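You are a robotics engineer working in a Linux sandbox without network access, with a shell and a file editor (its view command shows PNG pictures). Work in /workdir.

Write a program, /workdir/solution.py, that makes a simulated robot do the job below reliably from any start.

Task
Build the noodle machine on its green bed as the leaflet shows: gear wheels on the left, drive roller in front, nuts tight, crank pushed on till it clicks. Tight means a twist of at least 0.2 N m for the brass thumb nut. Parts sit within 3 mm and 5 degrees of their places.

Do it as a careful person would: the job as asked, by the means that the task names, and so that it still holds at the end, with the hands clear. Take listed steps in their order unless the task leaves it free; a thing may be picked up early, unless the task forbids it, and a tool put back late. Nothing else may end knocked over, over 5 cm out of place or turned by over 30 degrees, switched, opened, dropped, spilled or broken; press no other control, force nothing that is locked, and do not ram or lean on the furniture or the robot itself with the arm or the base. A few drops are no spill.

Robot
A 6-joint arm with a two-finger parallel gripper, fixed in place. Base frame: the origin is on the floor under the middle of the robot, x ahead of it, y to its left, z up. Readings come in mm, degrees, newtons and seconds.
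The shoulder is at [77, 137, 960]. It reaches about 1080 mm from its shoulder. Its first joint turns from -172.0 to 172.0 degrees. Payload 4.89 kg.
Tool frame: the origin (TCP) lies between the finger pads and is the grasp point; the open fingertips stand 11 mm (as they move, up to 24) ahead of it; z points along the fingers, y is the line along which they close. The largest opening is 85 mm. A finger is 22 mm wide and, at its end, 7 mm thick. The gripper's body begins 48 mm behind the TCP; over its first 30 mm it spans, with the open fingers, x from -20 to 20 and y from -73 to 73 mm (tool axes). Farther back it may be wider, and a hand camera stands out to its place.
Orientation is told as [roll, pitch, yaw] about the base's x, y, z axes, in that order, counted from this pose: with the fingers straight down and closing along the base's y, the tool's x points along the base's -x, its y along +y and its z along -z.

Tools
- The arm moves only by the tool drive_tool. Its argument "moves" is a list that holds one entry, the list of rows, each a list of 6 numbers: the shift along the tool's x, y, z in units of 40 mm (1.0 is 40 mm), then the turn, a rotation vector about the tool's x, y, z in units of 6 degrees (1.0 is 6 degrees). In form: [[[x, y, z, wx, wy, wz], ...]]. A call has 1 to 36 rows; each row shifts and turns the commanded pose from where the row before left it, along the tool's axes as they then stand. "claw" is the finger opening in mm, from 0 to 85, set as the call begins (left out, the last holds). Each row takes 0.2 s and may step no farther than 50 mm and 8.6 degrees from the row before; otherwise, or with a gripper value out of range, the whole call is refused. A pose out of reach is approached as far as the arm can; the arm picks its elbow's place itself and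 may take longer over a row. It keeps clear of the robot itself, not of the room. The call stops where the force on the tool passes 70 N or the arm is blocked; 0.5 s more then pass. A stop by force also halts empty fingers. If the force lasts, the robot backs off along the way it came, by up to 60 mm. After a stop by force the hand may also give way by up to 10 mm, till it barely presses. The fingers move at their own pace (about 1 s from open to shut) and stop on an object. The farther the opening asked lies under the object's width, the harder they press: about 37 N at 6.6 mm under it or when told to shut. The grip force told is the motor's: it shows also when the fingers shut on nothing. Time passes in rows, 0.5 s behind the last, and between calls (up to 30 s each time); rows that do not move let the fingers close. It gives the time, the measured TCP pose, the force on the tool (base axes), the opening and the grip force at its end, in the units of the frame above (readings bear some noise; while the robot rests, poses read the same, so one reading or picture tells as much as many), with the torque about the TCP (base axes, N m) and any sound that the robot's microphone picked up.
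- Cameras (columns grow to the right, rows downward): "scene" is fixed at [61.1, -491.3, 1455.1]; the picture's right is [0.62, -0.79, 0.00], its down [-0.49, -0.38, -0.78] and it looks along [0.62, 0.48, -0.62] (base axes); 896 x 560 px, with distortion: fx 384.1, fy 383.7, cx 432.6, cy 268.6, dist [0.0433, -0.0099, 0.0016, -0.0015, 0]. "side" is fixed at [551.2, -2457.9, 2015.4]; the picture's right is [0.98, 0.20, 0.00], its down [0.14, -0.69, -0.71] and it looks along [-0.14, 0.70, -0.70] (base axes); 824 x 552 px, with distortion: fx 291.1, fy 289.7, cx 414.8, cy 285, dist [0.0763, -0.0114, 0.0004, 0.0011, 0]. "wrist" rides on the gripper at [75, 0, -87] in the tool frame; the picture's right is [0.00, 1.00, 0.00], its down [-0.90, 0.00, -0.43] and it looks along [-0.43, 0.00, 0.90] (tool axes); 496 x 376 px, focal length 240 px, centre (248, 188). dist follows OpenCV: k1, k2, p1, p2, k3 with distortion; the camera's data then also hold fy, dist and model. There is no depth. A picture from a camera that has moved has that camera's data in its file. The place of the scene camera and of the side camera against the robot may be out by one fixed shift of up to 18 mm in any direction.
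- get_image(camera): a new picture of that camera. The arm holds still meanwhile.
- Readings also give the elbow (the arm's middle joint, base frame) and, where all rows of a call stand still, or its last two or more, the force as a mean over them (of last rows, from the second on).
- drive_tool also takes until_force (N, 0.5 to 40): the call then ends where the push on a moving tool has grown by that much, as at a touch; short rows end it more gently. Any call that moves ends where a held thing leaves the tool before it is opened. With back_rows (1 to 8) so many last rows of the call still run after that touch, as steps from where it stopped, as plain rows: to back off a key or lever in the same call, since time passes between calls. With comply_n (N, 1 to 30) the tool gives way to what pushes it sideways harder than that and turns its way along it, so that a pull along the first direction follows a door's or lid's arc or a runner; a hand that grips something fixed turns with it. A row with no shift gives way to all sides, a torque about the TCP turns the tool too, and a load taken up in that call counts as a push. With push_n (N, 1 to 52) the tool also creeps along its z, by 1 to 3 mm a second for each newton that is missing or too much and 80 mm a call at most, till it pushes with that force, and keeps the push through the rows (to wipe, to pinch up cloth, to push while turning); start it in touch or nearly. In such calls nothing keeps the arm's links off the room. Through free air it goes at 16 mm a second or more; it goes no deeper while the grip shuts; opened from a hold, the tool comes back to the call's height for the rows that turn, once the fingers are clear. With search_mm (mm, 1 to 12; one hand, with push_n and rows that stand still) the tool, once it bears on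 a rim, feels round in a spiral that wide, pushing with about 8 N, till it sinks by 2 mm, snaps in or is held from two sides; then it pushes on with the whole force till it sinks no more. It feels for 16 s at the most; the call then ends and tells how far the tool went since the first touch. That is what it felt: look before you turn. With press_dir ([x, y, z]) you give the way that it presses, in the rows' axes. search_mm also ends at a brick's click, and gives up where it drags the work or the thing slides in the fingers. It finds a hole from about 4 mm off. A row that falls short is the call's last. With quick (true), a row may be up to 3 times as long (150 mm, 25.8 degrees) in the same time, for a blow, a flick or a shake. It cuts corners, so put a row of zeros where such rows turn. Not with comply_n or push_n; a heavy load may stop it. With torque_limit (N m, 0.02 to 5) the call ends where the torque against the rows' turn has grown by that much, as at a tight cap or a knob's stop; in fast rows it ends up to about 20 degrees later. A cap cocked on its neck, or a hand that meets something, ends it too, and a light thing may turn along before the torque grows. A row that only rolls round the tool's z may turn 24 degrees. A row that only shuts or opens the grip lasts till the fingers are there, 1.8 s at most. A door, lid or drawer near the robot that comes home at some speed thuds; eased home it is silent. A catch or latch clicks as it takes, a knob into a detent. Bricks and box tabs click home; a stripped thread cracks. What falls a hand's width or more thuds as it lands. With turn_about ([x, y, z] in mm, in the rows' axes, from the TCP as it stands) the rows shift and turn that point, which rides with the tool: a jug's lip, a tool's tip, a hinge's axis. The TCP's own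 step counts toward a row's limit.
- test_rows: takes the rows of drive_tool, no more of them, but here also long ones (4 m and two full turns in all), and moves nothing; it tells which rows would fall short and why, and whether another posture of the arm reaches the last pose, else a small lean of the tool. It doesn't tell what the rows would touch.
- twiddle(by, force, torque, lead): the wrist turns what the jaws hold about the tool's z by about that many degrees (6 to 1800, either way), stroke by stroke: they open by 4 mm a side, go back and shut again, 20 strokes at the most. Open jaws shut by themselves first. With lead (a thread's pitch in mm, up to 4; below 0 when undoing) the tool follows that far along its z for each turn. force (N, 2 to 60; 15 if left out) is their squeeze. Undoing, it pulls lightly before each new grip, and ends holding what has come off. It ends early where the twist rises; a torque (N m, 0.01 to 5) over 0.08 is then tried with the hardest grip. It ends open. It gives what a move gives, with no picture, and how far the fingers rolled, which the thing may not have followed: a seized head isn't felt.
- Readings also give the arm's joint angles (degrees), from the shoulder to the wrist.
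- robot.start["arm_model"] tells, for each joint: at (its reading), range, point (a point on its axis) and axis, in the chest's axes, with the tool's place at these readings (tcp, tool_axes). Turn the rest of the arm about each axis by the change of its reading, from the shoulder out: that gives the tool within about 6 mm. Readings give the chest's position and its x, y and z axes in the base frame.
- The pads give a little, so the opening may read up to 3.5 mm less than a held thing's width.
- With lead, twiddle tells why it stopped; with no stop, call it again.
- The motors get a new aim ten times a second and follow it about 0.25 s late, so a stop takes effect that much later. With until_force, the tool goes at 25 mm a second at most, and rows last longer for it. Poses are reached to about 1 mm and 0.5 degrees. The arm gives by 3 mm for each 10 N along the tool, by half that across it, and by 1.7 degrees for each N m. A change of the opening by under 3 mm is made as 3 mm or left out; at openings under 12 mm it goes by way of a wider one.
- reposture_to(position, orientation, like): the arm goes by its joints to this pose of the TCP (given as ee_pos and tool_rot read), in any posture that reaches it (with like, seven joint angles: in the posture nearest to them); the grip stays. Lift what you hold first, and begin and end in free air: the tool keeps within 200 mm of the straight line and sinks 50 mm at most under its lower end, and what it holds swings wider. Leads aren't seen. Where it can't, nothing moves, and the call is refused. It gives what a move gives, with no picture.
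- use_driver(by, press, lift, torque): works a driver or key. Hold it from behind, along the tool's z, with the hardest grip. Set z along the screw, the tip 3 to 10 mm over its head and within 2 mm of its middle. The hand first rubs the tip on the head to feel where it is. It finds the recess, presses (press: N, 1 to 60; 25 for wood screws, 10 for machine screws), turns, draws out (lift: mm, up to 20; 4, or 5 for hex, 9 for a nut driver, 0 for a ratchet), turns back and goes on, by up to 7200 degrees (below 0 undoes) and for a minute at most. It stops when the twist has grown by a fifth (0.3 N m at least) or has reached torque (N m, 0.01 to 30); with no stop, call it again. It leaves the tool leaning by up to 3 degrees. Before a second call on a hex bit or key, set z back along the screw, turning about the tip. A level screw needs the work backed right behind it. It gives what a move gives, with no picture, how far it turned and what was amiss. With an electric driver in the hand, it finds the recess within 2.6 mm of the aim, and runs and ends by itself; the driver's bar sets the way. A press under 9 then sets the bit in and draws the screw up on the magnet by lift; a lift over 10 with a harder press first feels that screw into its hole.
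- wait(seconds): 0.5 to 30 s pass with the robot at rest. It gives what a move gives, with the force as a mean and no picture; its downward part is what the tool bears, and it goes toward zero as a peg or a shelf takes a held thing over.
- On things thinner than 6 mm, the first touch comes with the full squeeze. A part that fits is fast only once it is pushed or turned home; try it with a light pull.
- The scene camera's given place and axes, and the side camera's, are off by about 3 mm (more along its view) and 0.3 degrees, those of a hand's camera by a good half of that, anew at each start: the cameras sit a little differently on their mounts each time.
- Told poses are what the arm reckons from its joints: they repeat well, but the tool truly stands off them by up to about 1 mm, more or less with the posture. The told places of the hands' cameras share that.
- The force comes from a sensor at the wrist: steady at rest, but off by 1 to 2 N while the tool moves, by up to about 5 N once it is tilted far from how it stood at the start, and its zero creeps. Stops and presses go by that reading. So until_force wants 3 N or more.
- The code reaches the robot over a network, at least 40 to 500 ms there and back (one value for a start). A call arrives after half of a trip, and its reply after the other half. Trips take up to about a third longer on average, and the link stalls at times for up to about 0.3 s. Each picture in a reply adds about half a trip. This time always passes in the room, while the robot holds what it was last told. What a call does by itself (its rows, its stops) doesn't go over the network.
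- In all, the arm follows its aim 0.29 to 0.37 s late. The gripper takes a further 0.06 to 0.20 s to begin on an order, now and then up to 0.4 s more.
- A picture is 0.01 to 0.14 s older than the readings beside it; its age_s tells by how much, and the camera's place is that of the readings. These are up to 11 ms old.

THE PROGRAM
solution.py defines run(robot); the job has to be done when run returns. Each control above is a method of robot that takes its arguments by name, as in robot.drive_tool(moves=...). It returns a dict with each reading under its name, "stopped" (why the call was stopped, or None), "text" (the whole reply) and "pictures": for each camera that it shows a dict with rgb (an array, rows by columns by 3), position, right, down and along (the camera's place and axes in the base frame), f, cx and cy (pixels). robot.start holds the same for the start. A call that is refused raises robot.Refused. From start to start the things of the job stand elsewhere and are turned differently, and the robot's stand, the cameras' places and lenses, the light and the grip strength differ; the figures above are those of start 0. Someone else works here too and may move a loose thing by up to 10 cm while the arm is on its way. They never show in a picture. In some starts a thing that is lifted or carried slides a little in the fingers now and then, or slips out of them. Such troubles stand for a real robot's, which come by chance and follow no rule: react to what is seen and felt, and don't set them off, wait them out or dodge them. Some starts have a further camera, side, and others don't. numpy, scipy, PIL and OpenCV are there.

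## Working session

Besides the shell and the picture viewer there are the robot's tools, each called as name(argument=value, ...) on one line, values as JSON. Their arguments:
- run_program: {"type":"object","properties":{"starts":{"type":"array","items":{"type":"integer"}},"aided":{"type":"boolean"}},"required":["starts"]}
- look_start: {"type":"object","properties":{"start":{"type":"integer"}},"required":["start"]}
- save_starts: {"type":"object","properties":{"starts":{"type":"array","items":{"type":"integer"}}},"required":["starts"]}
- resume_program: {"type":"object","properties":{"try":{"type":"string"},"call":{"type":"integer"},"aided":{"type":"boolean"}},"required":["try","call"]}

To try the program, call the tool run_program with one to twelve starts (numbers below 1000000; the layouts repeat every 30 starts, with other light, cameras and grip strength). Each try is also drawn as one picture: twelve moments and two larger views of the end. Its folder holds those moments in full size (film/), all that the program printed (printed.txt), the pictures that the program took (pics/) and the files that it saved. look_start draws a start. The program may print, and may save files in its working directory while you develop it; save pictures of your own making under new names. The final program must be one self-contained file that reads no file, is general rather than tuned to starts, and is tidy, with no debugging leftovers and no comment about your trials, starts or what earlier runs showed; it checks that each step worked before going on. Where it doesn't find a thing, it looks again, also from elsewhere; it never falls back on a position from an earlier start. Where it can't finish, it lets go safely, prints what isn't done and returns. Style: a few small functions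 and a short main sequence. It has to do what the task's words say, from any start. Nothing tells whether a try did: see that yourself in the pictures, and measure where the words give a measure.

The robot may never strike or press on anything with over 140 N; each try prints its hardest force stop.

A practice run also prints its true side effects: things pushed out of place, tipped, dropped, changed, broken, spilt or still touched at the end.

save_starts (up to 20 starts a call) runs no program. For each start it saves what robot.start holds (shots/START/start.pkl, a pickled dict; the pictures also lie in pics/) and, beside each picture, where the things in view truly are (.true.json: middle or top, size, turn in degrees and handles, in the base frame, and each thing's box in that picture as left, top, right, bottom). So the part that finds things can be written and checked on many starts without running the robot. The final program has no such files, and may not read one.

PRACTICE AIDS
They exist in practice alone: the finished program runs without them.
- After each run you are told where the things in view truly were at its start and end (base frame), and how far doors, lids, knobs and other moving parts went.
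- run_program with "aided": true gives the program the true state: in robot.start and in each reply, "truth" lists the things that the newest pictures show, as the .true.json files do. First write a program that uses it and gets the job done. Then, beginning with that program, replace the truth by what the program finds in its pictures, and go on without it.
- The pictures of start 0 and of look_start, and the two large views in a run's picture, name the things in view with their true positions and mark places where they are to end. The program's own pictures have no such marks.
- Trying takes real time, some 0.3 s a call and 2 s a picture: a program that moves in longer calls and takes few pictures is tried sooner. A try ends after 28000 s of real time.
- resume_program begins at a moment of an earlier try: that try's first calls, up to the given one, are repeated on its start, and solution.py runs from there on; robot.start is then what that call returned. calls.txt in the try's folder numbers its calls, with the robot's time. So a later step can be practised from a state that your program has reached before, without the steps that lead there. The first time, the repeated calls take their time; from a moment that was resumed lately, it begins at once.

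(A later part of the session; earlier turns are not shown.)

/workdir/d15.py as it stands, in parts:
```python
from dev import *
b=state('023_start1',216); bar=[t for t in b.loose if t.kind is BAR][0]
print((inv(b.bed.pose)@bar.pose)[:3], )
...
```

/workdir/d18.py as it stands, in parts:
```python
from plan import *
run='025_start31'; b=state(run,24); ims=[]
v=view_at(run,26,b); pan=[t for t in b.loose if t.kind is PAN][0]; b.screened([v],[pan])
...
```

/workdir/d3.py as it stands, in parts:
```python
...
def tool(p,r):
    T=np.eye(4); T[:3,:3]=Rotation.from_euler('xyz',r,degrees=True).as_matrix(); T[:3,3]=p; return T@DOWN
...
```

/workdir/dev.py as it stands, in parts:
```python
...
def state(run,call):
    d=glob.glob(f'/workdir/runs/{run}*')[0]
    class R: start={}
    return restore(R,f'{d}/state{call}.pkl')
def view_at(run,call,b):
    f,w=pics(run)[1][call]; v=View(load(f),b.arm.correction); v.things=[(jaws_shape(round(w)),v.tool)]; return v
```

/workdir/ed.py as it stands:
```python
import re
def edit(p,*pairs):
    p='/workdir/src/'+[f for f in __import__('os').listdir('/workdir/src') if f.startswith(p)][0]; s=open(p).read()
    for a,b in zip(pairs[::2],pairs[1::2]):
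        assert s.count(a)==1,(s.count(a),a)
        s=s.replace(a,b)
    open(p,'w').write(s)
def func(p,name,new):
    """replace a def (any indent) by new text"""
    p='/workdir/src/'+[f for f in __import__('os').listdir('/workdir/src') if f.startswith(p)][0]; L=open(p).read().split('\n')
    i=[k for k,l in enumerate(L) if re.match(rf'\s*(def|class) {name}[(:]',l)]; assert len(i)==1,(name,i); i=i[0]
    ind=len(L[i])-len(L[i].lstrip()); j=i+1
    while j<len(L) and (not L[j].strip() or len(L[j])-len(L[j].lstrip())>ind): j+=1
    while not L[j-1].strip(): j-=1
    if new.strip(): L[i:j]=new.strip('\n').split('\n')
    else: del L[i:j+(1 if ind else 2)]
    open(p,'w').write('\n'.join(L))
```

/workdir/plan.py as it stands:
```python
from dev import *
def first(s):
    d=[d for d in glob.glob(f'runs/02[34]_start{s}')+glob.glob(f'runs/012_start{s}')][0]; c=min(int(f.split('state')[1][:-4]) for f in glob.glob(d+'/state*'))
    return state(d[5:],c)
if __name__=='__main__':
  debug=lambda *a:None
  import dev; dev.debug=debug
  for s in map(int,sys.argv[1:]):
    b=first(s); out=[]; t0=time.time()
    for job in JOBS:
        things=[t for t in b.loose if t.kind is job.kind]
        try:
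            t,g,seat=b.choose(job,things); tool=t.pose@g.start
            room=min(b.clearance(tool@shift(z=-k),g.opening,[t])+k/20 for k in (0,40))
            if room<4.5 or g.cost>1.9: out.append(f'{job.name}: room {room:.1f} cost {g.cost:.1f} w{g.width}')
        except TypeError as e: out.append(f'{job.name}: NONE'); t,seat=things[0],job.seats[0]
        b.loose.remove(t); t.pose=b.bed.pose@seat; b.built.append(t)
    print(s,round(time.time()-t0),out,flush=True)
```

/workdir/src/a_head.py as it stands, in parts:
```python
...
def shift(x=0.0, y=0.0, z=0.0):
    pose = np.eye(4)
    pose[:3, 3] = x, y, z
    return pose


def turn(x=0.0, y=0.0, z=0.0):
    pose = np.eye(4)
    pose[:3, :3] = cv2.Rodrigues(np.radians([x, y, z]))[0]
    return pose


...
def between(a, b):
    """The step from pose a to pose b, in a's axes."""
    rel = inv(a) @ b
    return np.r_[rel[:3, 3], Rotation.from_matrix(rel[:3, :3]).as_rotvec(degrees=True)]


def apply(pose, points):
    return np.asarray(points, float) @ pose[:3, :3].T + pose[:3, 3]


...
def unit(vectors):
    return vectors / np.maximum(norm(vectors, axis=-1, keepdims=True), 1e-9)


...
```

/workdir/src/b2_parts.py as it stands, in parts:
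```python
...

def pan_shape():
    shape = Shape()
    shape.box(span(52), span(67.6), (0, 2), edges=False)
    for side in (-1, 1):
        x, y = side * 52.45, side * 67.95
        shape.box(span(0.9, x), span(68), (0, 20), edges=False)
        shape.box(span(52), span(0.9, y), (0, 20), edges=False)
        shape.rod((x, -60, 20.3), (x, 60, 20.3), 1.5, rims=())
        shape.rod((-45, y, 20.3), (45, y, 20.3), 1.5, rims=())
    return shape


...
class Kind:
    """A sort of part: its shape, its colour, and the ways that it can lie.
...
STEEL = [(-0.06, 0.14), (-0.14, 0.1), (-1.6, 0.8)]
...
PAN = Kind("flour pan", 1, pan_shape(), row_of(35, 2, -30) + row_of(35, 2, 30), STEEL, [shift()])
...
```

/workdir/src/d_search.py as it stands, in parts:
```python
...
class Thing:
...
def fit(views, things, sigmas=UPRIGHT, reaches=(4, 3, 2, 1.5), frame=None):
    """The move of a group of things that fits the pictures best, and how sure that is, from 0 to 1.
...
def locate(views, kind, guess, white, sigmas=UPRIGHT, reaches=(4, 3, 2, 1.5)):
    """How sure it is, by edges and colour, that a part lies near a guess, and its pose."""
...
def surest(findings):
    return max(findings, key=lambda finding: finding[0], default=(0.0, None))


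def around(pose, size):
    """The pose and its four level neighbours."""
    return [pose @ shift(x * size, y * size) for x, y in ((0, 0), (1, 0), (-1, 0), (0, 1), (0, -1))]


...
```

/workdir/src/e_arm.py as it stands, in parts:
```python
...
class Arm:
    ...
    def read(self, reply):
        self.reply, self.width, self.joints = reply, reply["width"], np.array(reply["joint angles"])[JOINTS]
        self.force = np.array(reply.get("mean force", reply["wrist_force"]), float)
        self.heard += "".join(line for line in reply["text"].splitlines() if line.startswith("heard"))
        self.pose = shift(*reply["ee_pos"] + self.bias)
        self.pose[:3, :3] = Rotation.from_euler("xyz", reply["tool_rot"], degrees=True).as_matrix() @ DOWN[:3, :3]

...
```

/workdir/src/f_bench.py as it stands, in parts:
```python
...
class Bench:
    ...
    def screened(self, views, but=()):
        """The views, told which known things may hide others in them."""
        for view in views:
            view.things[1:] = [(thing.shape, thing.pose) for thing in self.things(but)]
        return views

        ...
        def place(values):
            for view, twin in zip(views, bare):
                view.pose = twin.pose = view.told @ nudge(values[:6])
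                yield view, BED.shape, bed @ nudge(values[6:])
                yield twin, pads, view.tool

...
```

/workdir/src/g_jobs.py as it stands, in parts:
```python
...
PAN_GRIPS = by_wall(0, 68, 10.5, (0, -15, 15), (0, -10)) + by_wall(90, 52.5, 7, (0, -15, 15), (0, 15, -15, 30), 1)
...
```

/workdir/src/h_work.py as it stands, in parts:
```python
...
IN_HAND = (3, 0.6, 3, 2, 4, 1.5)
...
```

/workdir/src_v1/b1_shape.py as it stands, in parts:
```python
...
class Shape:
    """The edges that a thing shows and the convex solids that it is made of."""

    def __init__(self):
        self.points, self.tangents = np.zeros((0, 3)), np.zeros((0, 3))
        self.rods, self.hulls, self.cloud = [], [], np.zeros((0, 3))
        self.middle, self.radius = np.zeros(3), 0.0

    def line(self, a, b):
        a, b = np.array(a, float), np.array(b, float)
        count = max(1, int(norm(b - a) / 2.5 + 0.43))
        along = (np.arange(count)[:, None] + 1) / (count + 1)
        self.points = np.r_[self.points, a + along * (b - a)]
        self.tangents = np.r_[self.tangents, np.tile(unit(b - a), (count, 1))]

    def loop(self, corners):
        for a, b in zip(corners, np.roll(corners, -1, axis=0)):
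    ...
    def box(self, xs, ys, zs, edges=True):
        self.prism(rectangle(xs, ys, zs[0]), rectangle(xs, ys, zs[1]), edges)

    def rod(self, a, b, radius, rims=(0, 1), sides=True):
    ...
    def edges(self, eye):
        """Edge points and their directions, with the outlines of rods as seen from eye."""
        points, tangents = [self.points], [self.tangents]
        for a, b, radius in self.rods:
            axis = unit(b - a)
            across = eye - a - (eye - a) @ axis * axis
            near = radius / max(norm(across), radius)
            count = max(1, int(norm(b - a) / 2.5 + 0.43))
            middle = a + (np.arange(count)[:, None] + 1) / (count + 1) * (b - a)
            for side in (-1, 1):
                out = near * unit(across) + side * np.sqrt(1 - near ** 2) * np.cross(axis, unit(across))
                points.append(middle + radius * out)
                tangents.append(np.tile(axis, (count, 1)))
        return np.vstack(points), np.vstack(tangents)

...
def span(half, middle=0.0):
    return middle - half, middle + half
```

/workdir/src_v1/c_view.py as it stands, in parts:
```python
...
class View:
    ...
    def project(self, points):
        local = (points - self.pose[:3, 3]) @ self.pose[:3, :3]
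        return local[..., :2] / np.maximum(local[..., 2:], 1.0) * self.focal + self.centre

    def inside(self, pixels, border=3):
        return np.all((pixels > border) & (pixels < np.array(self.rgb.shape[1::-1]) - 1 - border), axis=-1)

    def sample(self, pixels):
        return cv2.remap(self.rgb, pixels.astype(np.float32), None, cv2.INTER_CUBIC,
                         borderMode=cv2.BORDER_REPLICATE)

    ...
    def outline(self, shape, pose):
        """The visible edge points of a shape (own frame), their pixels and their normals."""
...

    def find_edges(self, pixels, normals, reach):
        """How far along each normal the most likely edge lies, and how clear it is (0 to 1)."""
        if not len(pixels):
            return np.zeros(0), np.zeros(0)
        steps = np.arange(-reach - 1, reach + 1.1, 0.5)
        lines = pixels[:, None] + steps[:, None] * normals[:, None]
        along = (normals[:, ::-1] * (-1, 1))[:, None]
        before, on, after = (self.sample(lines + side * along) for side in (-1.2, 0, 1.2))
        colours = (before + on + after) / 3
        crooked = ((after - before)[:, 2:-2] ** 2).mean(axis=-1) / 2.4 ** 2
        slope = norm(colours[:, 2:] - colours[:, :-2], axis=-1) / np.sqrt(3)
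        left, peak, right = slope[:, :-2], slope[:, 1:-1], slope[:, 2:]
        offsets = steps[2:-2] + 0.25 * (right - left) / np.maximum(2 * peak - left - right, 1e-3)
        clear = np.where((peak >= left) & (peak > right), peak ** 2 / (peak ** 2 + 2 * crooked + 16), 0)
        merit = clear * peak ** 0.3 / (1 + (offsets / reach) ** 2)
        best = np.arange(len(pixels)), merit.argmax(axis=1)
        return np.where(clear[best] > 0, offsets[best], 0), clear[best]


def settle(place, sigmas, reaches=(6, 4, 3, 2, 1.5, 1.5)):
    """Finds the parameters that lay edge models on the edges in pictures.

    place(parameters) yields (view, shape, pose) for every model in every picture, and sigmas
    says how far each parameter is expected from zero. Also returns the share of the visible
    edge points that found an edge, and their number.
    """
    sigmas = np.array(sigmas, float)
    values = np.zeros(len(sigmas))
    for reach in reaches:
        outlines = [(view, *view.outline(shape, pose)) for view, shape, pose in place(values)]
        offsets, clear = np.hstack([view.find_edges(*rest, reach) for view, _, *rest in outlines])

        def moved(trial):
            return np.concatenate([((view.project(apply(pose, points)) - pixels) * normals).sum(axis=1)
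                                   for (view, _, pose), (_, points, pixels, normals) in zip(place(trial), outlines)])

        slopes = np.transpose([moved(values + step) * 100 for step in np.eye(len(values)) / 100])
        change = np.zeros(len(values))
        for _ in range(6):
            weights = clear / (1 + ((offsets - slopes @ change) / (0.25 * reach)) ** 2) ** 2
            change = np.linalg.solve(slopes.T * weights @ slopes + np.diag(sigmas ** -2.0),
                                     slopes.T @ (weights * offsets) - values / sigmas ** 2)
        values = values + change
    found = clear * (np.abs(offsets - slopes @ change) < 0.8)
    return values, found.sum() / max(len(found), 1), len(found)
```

View /workdir/v/a.png

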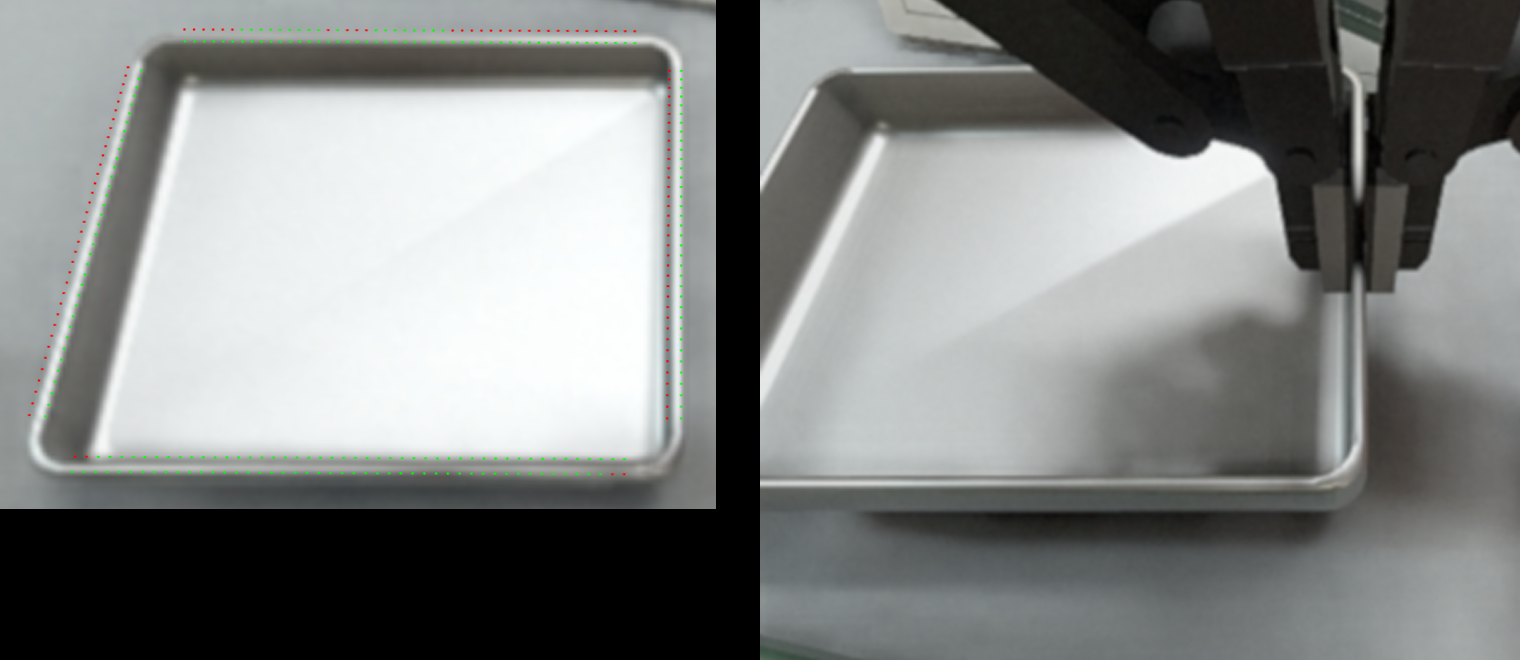

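```bash
cd /workdir && python3 - <<'E'
from ed import *
edit('b1_','''    """The edges that a thing shows and the convex solids that it is made of."""

    def __init__(self):
''','''    """The edges that a thing shows and the convex solids that it is made of.

    A gleaming shape shows only thin rods, which are brighter than what lies beside them.
    """

    def __init__(self, gleaming=False):
        self.gleaming = gleaming
''','tangents.append(np.tile(axis, (count, 1)))','tangents.append(np.tile(side * axis, (count, 1)))')
edit('c_view','def find_edges(self, pixels, normals, reach):','def find_edges(self, pixels, normals, reach, rising=False):',
'''        slope = norm(colours[:, 2:] - colours[:, :-2], axis=-1) / np.sqrt(3)
''','''        change = colours[:, 2:] - colours[:, :-2]
        slope = change.mean(axis=-1).clip(min=0) if rising else norm(change, axis=-1) / np.sqrt(3)
''','''        outlines = [(view, *view.outline(shape, pose)) for view, shape, pose in place(values)]
        offsets, clear = np.hstack([view.find_edges(*rest, reach) for view, _, *rest in outlines])
''','''        models = list(place(values))
        outlines = [view.outline(shape, pose) for view, shape, pose in models]
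        offsets, clear = np.hstack([view.find_edges(pixels, normals, reach, shape.gleaming)
                                    for (view, shape, _), (_, pixels, normals) in zip(models, outlines)])
''','(_, points, pixels, normals) in zip(place(trial)','(points, pixels, normals) in zip(place(trial)')
edit('b2_','''def pan_shape():
    shape = Shape()''','''def pan_shape():
    shape = Shape(gleaming=True)''')
E
cat > d19.py <<'E'
from plan import *
import dev,re
def data(run):
    d=glob.glob(f'runs/{run}')[0]; log=open(d+'/log.txt',errors='ignore').read().split('===== left side')[0]
    c=lambda w:[int(x) for x in re.findall(rf'\[(\d+)\] +{w}',log)]
    b=state(run,24); cs=min(x for x in c('choose') if x>24); V=lambda k:view_at(run,k,b)
    g=PAN_GRIPS
    return b,V(cs),[V(k) for k in c('hold')[:2]],[V(k) for k in c('inspect')[:2]]
RUNS=[d[5:] for d in sorted(glob.glob('runs/023_start?')+glob.glob('runs/025_*'))]
D={r:data(r) for r in RUNS}
def test(shape,show=True):
    K=Kind('p',1,shape,PAN.spots,STEEL,[]); R=[]
    for r,(b,vs,vh,vi) in D.items():
        pan=[t for t in b.loose if t.kind is PAN][0]; b.screened([vs],[pan]); b.screened(vh+vi,[pan])
        F=[locate([vs],K,g,b.white,(3,3,.3,.01,.01,3),(3,2,1.5)) for g in around(pan.pose,2)]; s,p=surest(F); spread=np.ptp([f[1][:2,3] for f in F],axis=0).max()
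        t0=vh[0].tool@shift(z=15); held=inv(t0)@p; row=[s,spread]
        for v in vh:
            m,s=fit([v],[Thing(K,v.tool@held)],IN_HAND,(8,5,3,2,1.5),v.tool); e=between(np.eye(4),inv(v.tool)@m@v.tool); row+=[s,e[0],e[2],e[4]]
        F=[locate(vi,K,g,b.white,(2,2,.5,.5,.5,2),(5,3,2,1.5)) for g in around(b.bed.pose,3)]; s,p=surest(F); row+=[s,np.ptp([f[1][:2,3] for f in F],axis=0).max(),*between(b.bed.pose,p)[[0,1,2,5]]]
        R.append(row)
        if show: print(r[9:].rjust(2),' '.join(f'{x:5.2f}' for x in row))
    R=np.array(R)[[k for k,r in enumerate(D) if not r.endswith('22')]]; print('mn',' '.join(f'{x:5.2f}' for x in R.mean(0))); print('sd',' '.join(f'{x:5.2f}' for x in R.std(0)))
if __name__=='__main__': test(PAN.shape)
E
python3 d19.py
```

```text
 1  0.52  5.50  0.48 -0.29 -0.33  1.89  0.55  0.64 -0.15 -5.04  0.49  6.09  2.58  2.44  0.44  0.20
 2  0.51  6.14  0.50  0.04  0.15  1.82  0.60  0.06  0.28  1.88  0.57  7.63 -1.54  3.49  1.15 -0.58
 3  0.64  6.04  0.56  0.35  0.46 -0.88  0.47  0.62  0.81 -0.42  0.60  7.06 -3.01 -1.12  0.96  0.67
 4  0.54  5.32  0.62  0.61  0.31 -0.91  0.55  0.58 -0.06 -0.95  0.54  5.56 -2.11  3.07  0.74 -0.02
 5  0.31  3.72  0.45  0.64  0.17 -0.11  0.37  0.77 -0.12 -2.12  0.57  7.33 -0.64 -2.04  1.11 -0.33
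 6  0.66  6.16  0.64  0.94 -0.99 -0.15  0.53  0.80 -0.04 -0.32  0.63  6.93  0.60 -3.62  0.08  0.02
19  0.65  4.78  0.46 -0.31  0.29  2.52  0.53 -0.02  1.14  1.59  0.53  4.82  1.90 -2.05  0.53 -0.50
20  0.55  5.90  0.47 -0.35 -0.44  0.19  0.57  0.02 -0.25  0.86  0.61  7.67 -3.51 -1.34  0.90  0.41
21  0.55  6.43  0.39  0.22 -0.46 -4.76  0.29  0.47 -0.65 -1.88  0.60  8.02  1.84  3.40  0.26  0.24
22  0.54  5.94  0.46 -1.89 -0.02 -0.19  0.22 -0.21  0.02  0.19  0.58  5.76  2.54 -1.05  0.51 -0.35
23  0.65  5.25  0.58  0.06  0.37  2.19  0.56 -0.18  0.66  1.91  0.59  4.95 -2.32 -1.67  0.78  0.05
24  0.64  6.06  0.56  0.18  1.70 -1.20  0.61  0.69  1.25 -0.82  0.65  7.48 -1.65 -1.29  0.67 -0.42
25  0.59  5.73  0.47  0.28  0.72 -0.87  0.44  0.25  1.22  0.88  0.58  7.74 -2.60 -2.28  0.89  0.31
31  0.51  5.26  0.44 -0.38  0.08  2.11  0.54 -0.06  1.45  1.93  0.34  5.44  1.58  2.27 -0.04  0.11
33  0.60  6.11  0.58  0.38  1.34 -0.60  0.55  0.67  0.86  0.22  0.64  7.29 -4.87 -2.03  0.72 -0.32
34  0.52  5.04  0.10 -0.42 -0.12 -1.33  0.10  0.83 -0.54 -0.74  0.57  5.81 -1.19 -1.55  0.95 -0.25
mn  0.56  5.56  0.49  0.13  0.22 -0.01  0.48  0.41  0.39 -0.20  0.57  6.65 -1.00 -0.29  0.68 -0.03
sd  0.09  0.68  0.12  0.41  0.66  1.85  0.13  0.35  0.68  1.83  0.07  1.06  2.16  2.36  0.35  0.35
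```

```bash
cd /workdir && sed -i 's/np.tile(side \* axis/np.tile(-side * axis/' src/b1_shape.py && python3 d19.py
```

```text
 1  0.60  2.41  0.46 -0.13 -0.46 -0.15  0.45  0.30  0.11  0.25  0.65  0.04 -0.70 -0.27 -0.29  0.27
 2  0.51  1.76  0.53 -0.05 -0.08  0.92  0.40 -0.09  1.19  0.19  0.73  2.77  1.01  0.43  0.43 -0.44
 3  0.50  3.64  0.58 -0.37 -0.43  1.10  0.60  0.08  0.67  0.70  0.58  3.16 -1.00  0.71  0.40  0.71
 4  0.63  1.41  0.32  0.79  0.21 -0.69  0.41  0.45  0.09 -0.31  0.69  0.18  0.13  0.36  0.22 -0.16
 5  0.44  2.81  0.59  0.12  0.96 -0.18  0.39  1.01  0.39 -0.13  0.64  3.17  1.64 -0.07  0.51 -0.53
 6  0.50  1.79  0.56  0.73  0.00 -2.00  0.61  0.84 -0.23  0.56  0.54  4.74 -2.88 -1.38 -0.19 -0.41
19  0.50  4.60  0.58  0.51 -0.50 -0.71  0.49  0.35 -0.54 -0.04  0.51  2.50  0.29  1.11  0.63 -0.49
20  0.74  4.01  0.66 -0.52 -0.24  0.29  0.59 -0.15  0.02  0.31  0.78  3.93 -0.90  1.39  0.07  0.36
21  0.81  0.77  0.46 -0.28  0.77  0.00  0.63 -0.78  1.08  1.02  0.82  3.76 -1.44  0.45 -0.04  0.36
22  0.45  0.63  0.36 -3.28  1.43  0.42  0.29 -1.09  0.66  0.77  0.58  3.87 -0.35  2.04  0.27 -0.22
23  0.51  1.65  0.58  0.45  0.08 -0.09  0.54  0.39 -0.32 -1.14  0.50  1.70 -0.04 -0.24 -0.08  0.16
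24  0.51  3.95  0.56  0.41  0.25 -0.77  0.70 -1.10 -0.49  1.21  0.60  4.03  0.53  1.84  0.43 -0.43
25  0.63  1.16  0.59  0.48  0.14 -0.38  0.41  0.51  0.17 -0.35  0.61  0.74  0.12  0.72  0.07  0.32
31  0.54  1.63  0.53 -0.27  0.04  0.42  0.59  0.18  0.54  0.85  0.37  7.72 -1.45 -0.56  0.19  0.31
33  0.62  1.41  0.58 -0.55  0.80 -0.10  0.59 -0.95  0.55  1.59  0.63  3.96 -2.60 -0.06  0.40 -0.46
34  0.53  1.52  0.16 -0.05  1.34  0.94  0.13 -0.30 -0.86  1.82  0.55  4.53  0.89  0.36  0.71 -0.28
mn  0.57  2.30  0.52  0.08  0.19 -0.09  0.50  0.05  0.16  0.44  0.61  3.13 -0.43  0.32  0.23 -0.05
sd  0.10  1.16  0.12  0.43  0.53  0.77  0.14  0.60  0.57  0.76  0.11  1.91  1.26  0.78  0.29  0.40
```

```bash
cd /workdir && cat > d20.py <<'E'
from d19 import *
from PIL import Image, ImageDraw
rows=[]
for r in ['023_start1','023_start4','025_start21','025_start33','023_start6','025_start31']:
    b,vs,vh,vi=D[r]; t=[]
    for v,P in [(x,b.bed.pose) for x in vi[:1]]+[(vs,[t for t in b.loose if t.kind is PAN][0].pose)]:
        for yaw,half in ((0,69.5),(180,69.5),(90,54),(270,54)):
            a,c=np.meshgrid(np.arange(-20,20,.4),np.arange(-9,9,.1)+half,indexing='ij')
            pts=apply(P@turn(z=yaw),np.dstack([a,c,np.full(a.shape,21.)]).reshape(-1,3))
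            im=v.sample(v.project(pts).reshape(*a.shape,2)).clip(0,255).astype(np.uint8)[:,:,::-1].copy()
            for x in (60,90): im[:12,x]=(0,0,255); im[-12:,x]=(0,0,255)
            e=apply(inv(P@turn(z=yaw)),v.pose[:3,3]); cv2.putText(im,f'{np.degrees(np.arctan2(e[1]-half,e[2]-21)):.0f}',(2,20),0,.5,(0,255,255))
            t.append(np.pad(im,((2,2),(2,2),(0,0))))
    rows.append(np.hstack(t))
cv2.imwrite('v/a.png',np.vstack(rows))
E
python3 d20.py
```

```text
(no output)
```

View /workdir/v/a.png

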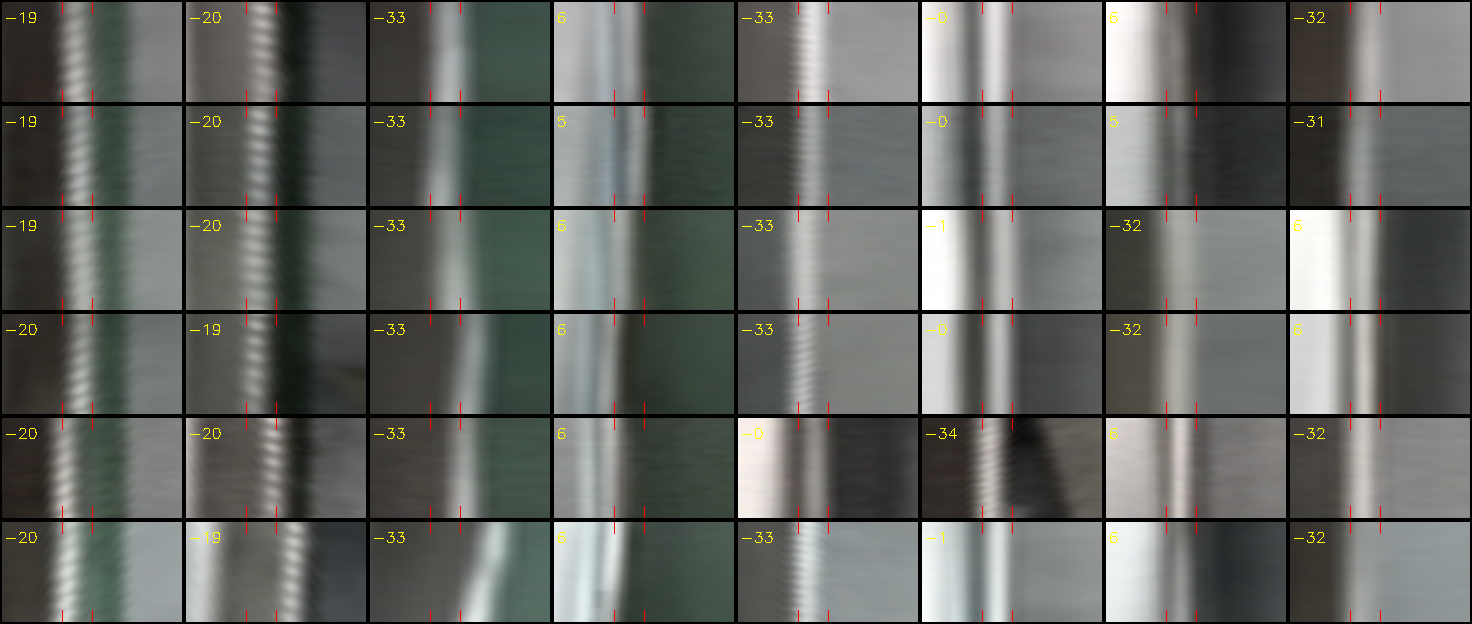

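```bash
cd /workdir && cat > d21.py <<'E'
from d19 import *
class Pan(Shape):
    lim=8
    def edges(self,eye):
        s=copy.copy(self); s.rods=[r for r in self.rods if not(-self.lim<np.degrees(np.arctan2((eye-(m:=(r[0]+r[1])/2))@unit(m*(1,1,0)),eye[2]-20))<self.hi)]
        return Shape.edges(s,eye) if s.rods else Shape.edges(self,eye)
def pan(r=1.25,x=52.7,y=68.2,h=20.7,lim=8,hi=90):
    shape = Pan(gleaming=True); shape.lim,shape.hi=lim,hi
    shape.box(span(52), span(67.6), (0, 2), edges=False)
    for side in (-1, 1):
        shape.box(span(0.6, side*x), span(68), (0, 20), edges=False)
        shape.box(span(52), span(0.6, side*y), (0, 20), edges=False)
        shape.rod((side*x, -60, h), (side*x, 60, h), r, rims=())
        shape.rod((-45, side*y, h), (45, side*y, h), r, rims=())
    return shape
if __name__=='__main__':
    test(pan())
    for k in (dict(hi=9),dict(lim=0,hi=0),dict(r=1.1),dict(r=1.4)): print(k); test(pan(**k),False)
E
python3 d21.py
```

```text
 1  0.95  0.58  0.15  0.29  0.11  0.10  0.16  0.49  0.33  0.18  0.98  0.13 -0.39 -0.32 -0.20  0.01
 2  0.73  0.10  0.12  0.59 -0.11  0.43  0.12  0.66  0.06  0.49  0.98  0.06  1.14  0.73  0.40 -0.33
 3  0.78  1.12  0.16  0.17  0.60  0.11  0.16 -0.03  0.56  0.65  0.90  0.64 -0.38  1.43  0.17  0.58
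 4  0.86  0.78  0.11  0.07  0.21  0.07  0.13  0.15  0.42  0.18  0.98  0.04  0.52  0.32 -0.08 -0.03
 5  0.67  0.75  0.06  0.54 -0.57 -0.29  0.06  0.69 -0.40  0.05  0.96  0.10  1.93  0.60  0.18 -0.27
 6  0.88  2.44  0.12 -0.36  0.51  0.20  0.11  0.31  0.38  0.17  0.90  0.77 -1.49 -1.37  0.19 -0.10
19  0.50  1.43  0.18  0.54  0.03  0.26  0.19  0.54  0.16  0.49  0.70  1.00 -0.89 -0.16 -0.11 -0.62
20  0.95  0.05  0.13 -0.37  0.15 -0.14  0.08 -0.22  0.16  0.29  0.98  0.05 -0.82  1.36 -0.14  0.20
21  0.96  0.04  0.16  0.63  0.13  0.15  0.17  0.63  0.10  0.37  0.98  0.05 -1.18  0.46 -0.35  0.38
22  0.57  0.46  0.17  0.12  0.47 -0.45  0.02  0.00  0.12  0.45  0.91  0.55 -0.16  1.69 -0.13 -0.29
23  0.52  1.35  0.19  0.01  0.03  0.31  0.20 -0.35 -0.11  0.81  0.71  1.01  0.06  0.12 -0.19 -0.19
24  0.81  1.00  0.16  0.12  0.37  0.38  0.17  0.14  0.61  0.38  0.97  0.39  1.08  1.28  0.05 -0.42
25  0.78  0.68  0.14  0.28  0.34  0.36  0.14  0.07  0.30  0.72  0.98  0.34  0.37  0.35  0.09  0.19
31  0.73  0.85  0.17  0.21 -0.21  0.25  0.19  0.45  0.18  0.18  0.54  8.78 -2.87  5.87  0.08 -1.42
33  0.78  0.79  0.15  0.32  0.58  0.52  0.16  0.16  0.69  0.75  0.95  3.50 -2.21  0.55  0.08 -0.55
34  0.78  0.99  0.36  1.01  0.80  1.06  0.24 -0.09 -0.31  1.10  0.93  0.07  1.23  1.09 -0.01 -0.09
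mn  0.78  0.86  0.16  0.27  0.20  0.25  0.15  0.24  0.21  0.45  0.90  1.13 -0.26  0.82  0.01 -0.18
sd  0.13  0.59  0.06  0.35  0.34  0.30  0.04  0.32  0.30  0.29  0.13  2.21  1.31  1.52  0.18  0.46
{'hi': 9}
mn  0.78  0.86  0.47 -0.01  0.24  0.41  0.30 -0.02  0.22  0.78  0.90  1.13 -0.26  0.82  0.01 -0.18
sd  0.13  0.59  0.08  0.88  0.47  0.82  0.08  0.53  0.37  0.74  0.13  2.21  1.31  1.52  0.18  0.46
{'lim': 0, 'hi': 0}
mn  0.74  1.55  0.47 -0.14  0.30  0.12  0.52  0.01  0.68  0.50  0.83  2.95 -0.17  0.26  0.11 -0.19
sd  0.07  1.64  0.11  0.76  0.68  0.85  0.13  0.64  0.71  0.91  0.12  2.08  1.24  0.84  0.41  0.47
{'r': 1.1}
mn  0.92  0.84  0.17  0.28  0.22  0.28  0.15  0.25  0.25  0.47  0.95  0.93 -0.31  0.85 -0.04 -0.17
sd  0.07  1.28  0.08  0.36  0.31  0.32  0.05  0.27  0.27  0.25  0.11  2.19  1.33  1.50  0.21  0.49
{'r': 1.4}
mn  0.65  1.50  0.16  0.24  0.22  0.23  0.15  0.24  0.18  0.49  0.76  1.43 -0.42  0.99 -0.11 -0.15
sd  0.12  0.97  0.06  0.36  0.37  0.30  0.04  0.36  0.28  0.41  0.15  2.15  1.29  1.46  0.17  0.50
```

```bash
cd /workdir && python3 - <<'E'
from ed import *
edit('b1_','''    A gleaming shape shows only thin rods, which are brighter than what lies beside them.
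''','''    A gleaming shape is a vessel that shows by the bright rods of its rim, where their walls are seen from inside.
''','''            for side in (-1, 1):
                out = near''','''            for side in () if self.gleaming and unit(across) @ unit((a + b) * (1, 1, 0)) > -0.14 else (-1, 1):
                out = near''')
edit('b2_','''x, y = side * 52.45, side * 67.95
        shape.box(span(0.9, x), span(68), (0, 20), edges=False)
        shape.box(span(52), span(0.9, y), (0, 20), edges=False)
        shape.rod((x, -60, 20.3), (x, 60, 20.3), 1.5, rims=())
        shape.rod((-45, y, 20.3), (45, y, 20.3), 1.5, rims=())''','''x, y = side * 52.7, side * 68.2
        shape.box(span(0.6, x), span(68), (0, 20), edges=False)
        shape.box(span(52), span(0.6, y), (0, 20), edges=False)
        shape.rod((x, -60, 20.7), (x, 60, 20.7), 1.1, rims=())
        shape.rod((-45, y, 20.7), (45, y, 20.7), 1.1, rims=())''')
E
for s in 19 23; do grep -a -B14 -A3 'put down' runs/025_start$s/log.txt | grep -av 'nut [0-9.]* [0-9.]*$' | cut -c1-130 | head -22; echo; done; for s in 20 21 22 24 34; do echo "# $s"; awk '/SAVED/{n++} n>0' runs/025_start$s/log.txt | grep -a 'found\|see .* 0\.[0-2]' | cut -c1-140 | head; done
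```

```text
[314] twiddle ['chest axes: [[1.0, 0.0, 0.0], [0.0, 1.0, 0.0], [0.0, 0.0, 1.0]]', 'fingers rolled: 900.0', 'strokes: 7']
[317] twiddle ['chest axes: [[1.0, 0.0, 0.0], [0.0, 1.0, 0.0], [0.0, 0.0, 1.0]]', 'fingers rolled: 900.0', 'strokes: 7']
[320] twiddle ['fingers rolled: 370.0', 'strokes: 5', 'stopped: the twist at the wrist rose to the torque asked for']
[323] twiddle ['fingers rolled: 0.0', 'strokes: 2', 'stopped: the twist at the wrist rose to the torque asked for']
[325] SAVED
[325] ===== front left thumb nut
[327]   see brass thumb nut 0.87 [ 0.12 -1.01 -0.01 -0.  ]
[330] gripped 25.6 [0.23 1.78 0.54] [ 0.31 -0.17 -0.14  0.15  0.    0.09]
[332] hold 0.82 [ 0.55  0.09 -0.16 -0.1  -0.21 -0.1 ] 25.6 [ 0.45  1.59 -0.43]
[334] hold 0.82 [ 0.    0.02 -0.02  0.01  0.03 -0.03] 25.6 [ 1.08  1.23 -0.71]
[337] put down [412.2  -64.65 740.  ] [0. 0. 1.] [ 0.18  0.33  0.24 -0.09 -0.07  0.22]
[343]   see crank 0.89 [-0.04  0.19  0.02  0.33]
[343] found brass thumb nut 0.93 [412.4  -63.45 739.95] -0.0 [-0. -0.  1.]
[343] choose 0.0 0.0 25 [-0.    0.   25.96] [ 0.  0. -1.]

[317] twiddle ['chest axes: [[1.0, 0.0, 0.0], [0.0, 1.0, 0.0], [0.0, 0.0, 1.0]]', 'fingers rolled: 900.0', 'strokes: 7']
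[321] twiddle ['chest axes: [[1.0, 0.0, 0.0], [0.0, 1.0, 0.0], [0.0, 0.0, 1.0]]', 'fingers rolled: 900.0', 'strokes: 7']
[324] twiddle ['fingers rolled: 372.0', 'strokes: 5', 'stopped: the twist at the wrist rose to the torque asked for']
[327] twiddle ['fingers rolled: 0.0', 'strokes: 2', 'stopped: the twist at the wrist rose to the torque asked for']
[329] SAVED
[329] ===== front left thumb nut
[331]   see brass thumb nut 0.9 [ 0.57  0.63 -0.01  0.  ]
[334] gripped 26.0 [-1.11 -0.41  1.37] [-0.23  0.91 -0.86 -0.1   0.2   0.17]
[336] hold 0.75 [-0.03  0.03  0.49 -0.02  0.43  0.04] 26.0 [-0.82 -0.27  0.12]
[338] hold 0.7 [-0.46 -0.05  0.57  0.34  0.21  0.04] 26.0 [-0.17 -0.38  0.63]
[340] put down [357.6  -63.74 740.  ] [0. 0. 1.] [-0.98  0.29  0.64 -0.28  0.14  0.07]
[346] found brass thumb nut 0.9 [357.41 -63.07 739.7 ] -0.0 [-0. -0.  1.]
[346] choose 0.0 0.0 25 [-0.    0.   25.96] [ 0.  0. -1.]
[348]   see brass thumb nut 0.86 [-0.37 -0.28  0.01 -0.  ]

# 20
[26]   see side cheek 0.74 [-1.09  0.31  0.    0.25]
[44]   see side cheek 0.79 [ 0.64 -0.1   0.03 -0.05]
[44]   see bearing block 0.79 [ 0.2   0.29 -0.01 -0.  ]
[59]   see side cheek 0.81 [ 0.04 -0.14 -0.05  0.59]
[76]   see noodle comb 0.76 [ 0.04  0.06 -0.01 -0.01]
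[76]   see noodle comb 0.68 [ 0.05 -0.01 -0.    0.02]
[76]   see grooved roller 0.48 [ 0.06 -0.14 -0.01 -0.03]
[76]   see grooved roller 0.5 [ 0.02 -0.05 -0.   -0.02]
[76]   see long drive roller 0.59 [0.13 0.33 0.07 0.07]
[76]   see short smooth roller 0.66 [ 0.16  0.   -0.03  0.03]
# 21
[42]   see top bar 0.9 [ 0.13  0.26 -0.02  0.05]
[42]   see brass thumb nut 0.71 [-0.07  0.26  0.   -0.  ]
[42]   see bearing block 0.79 [-0.07  0.3   0.02 -0.13]
[58]   see top bar 0.89 [-0.95 -0.64 -0.03  0.26]
[58]   see side cheek 0.78 [ 0.01 -0.24 -0.04 -0.21]
[77]   see noodle comb 0.76 [ 0.07  0.05 -0.    0.03]
[77]   see noodle comb 0.62 [0.08 0.05 0.   0.07]
[77]   see grooved roller 0.42 [ 0.03 -0.07 -0.01 -0.03]
[77]   see grooved roller 0.46 [ 0.01  0.03  0.   -0.01]
[77]   see long drive roller 0.45 [ 0.16 -0.12 -0.03 -0.04]
# 22
[26]   see flour pan 0.62 [ 0.59  0.21 -0.02 -0.11]
[48]   see short smooth roller 0.71 [ 0.03 -0.03 -0.02  0.  ]
[48]   see side cheek 0.81 [-0.42  0.39 -0.03  0.09]
[48]   see dough hopper 0.8 [-0.09  0.13 -0.04  0.01]
[48]   see bearing block 0.82 [ 0.17  0.02  0.01 -0.1 ]
[48] found flour pan 0.94 [ 697.11 -198.73  740.05] 46.31 [0. 0. 1.]
[50]   see flour pan 0.63 [ 0.01 -0.42 -0.1   0.36]
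[70]   see noodle comb 0.93 [ 0.02  0.07 -0.01  0.01]
[70]   see noodle comb 0.7 [ 0.02 -0.06 -0.01 -0.02]
[70]   see grooved roller 0.58 [ 0.04 -0.04 -0.02  0.  ]
# 24
[26]   see short smooth roller 0.62 [ 0.06 -0.06 -0.03 -0.04]
[26]   see flour pan 0.68 [-0.12  0.15 -0.07  0.38]
[47]   see noodle comb 0.67 [ 0.04  0.04 -0.01  0.02]
[47]   see noodle comb 0.94 [ 0.01  0.   -0.    0.01]
[47]   see grooved roller 0.49 [ 0.03 -0.08 -0.02 -0.02]
[47]   see long drive roller 0.69 [ 0.09 -0.01 -0.03 -0.  ]
[47]   see top bar 0.88 [ 0.15 -0.18 -0.06  0.12]
[47]   see side cheek 0.8 [ 0.15  0.38 -0.03 -0.34]
[47]   see bearing block 0.85 [ 0.11  0.08  0.   -0.05]
[47]   see flour pan 0.81 [ 0.66  0.95  0.01 -0.2 ]
# 34
[26]   see top bar 0.88 [-0.43  0.43 -0.1   0.08]
[26]   see flour pan 0.69 [ 0.21  0.29  0.1  -0.11]
[26]   see bearing block 0.92 [-0.17  0.4   0.05  0.03]
[35]   see top bar 0.89 [ 0.12 -0.43 -0.03 -0.01]
[35]   see top bar 0.84 [-0.39 -0.22 -0.04  0.15]
[35]   see brass thumb nut 0.74 [ 0.18  0.19 -0.01  0.  ]
[35]   see brass thumb nut 0.79 [ 0.02 -0.16 -0.01  0.  ]
[35]   see flour pan 0.06 [-0.02 -0.42 -0.   -0.05]
[35]   see bearing block 0.9 [ 0.16 -0.17  0.04  0.01]
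[35]   see crank 0.78 [ 0.14 -0.09 -0.03  0.26]
```

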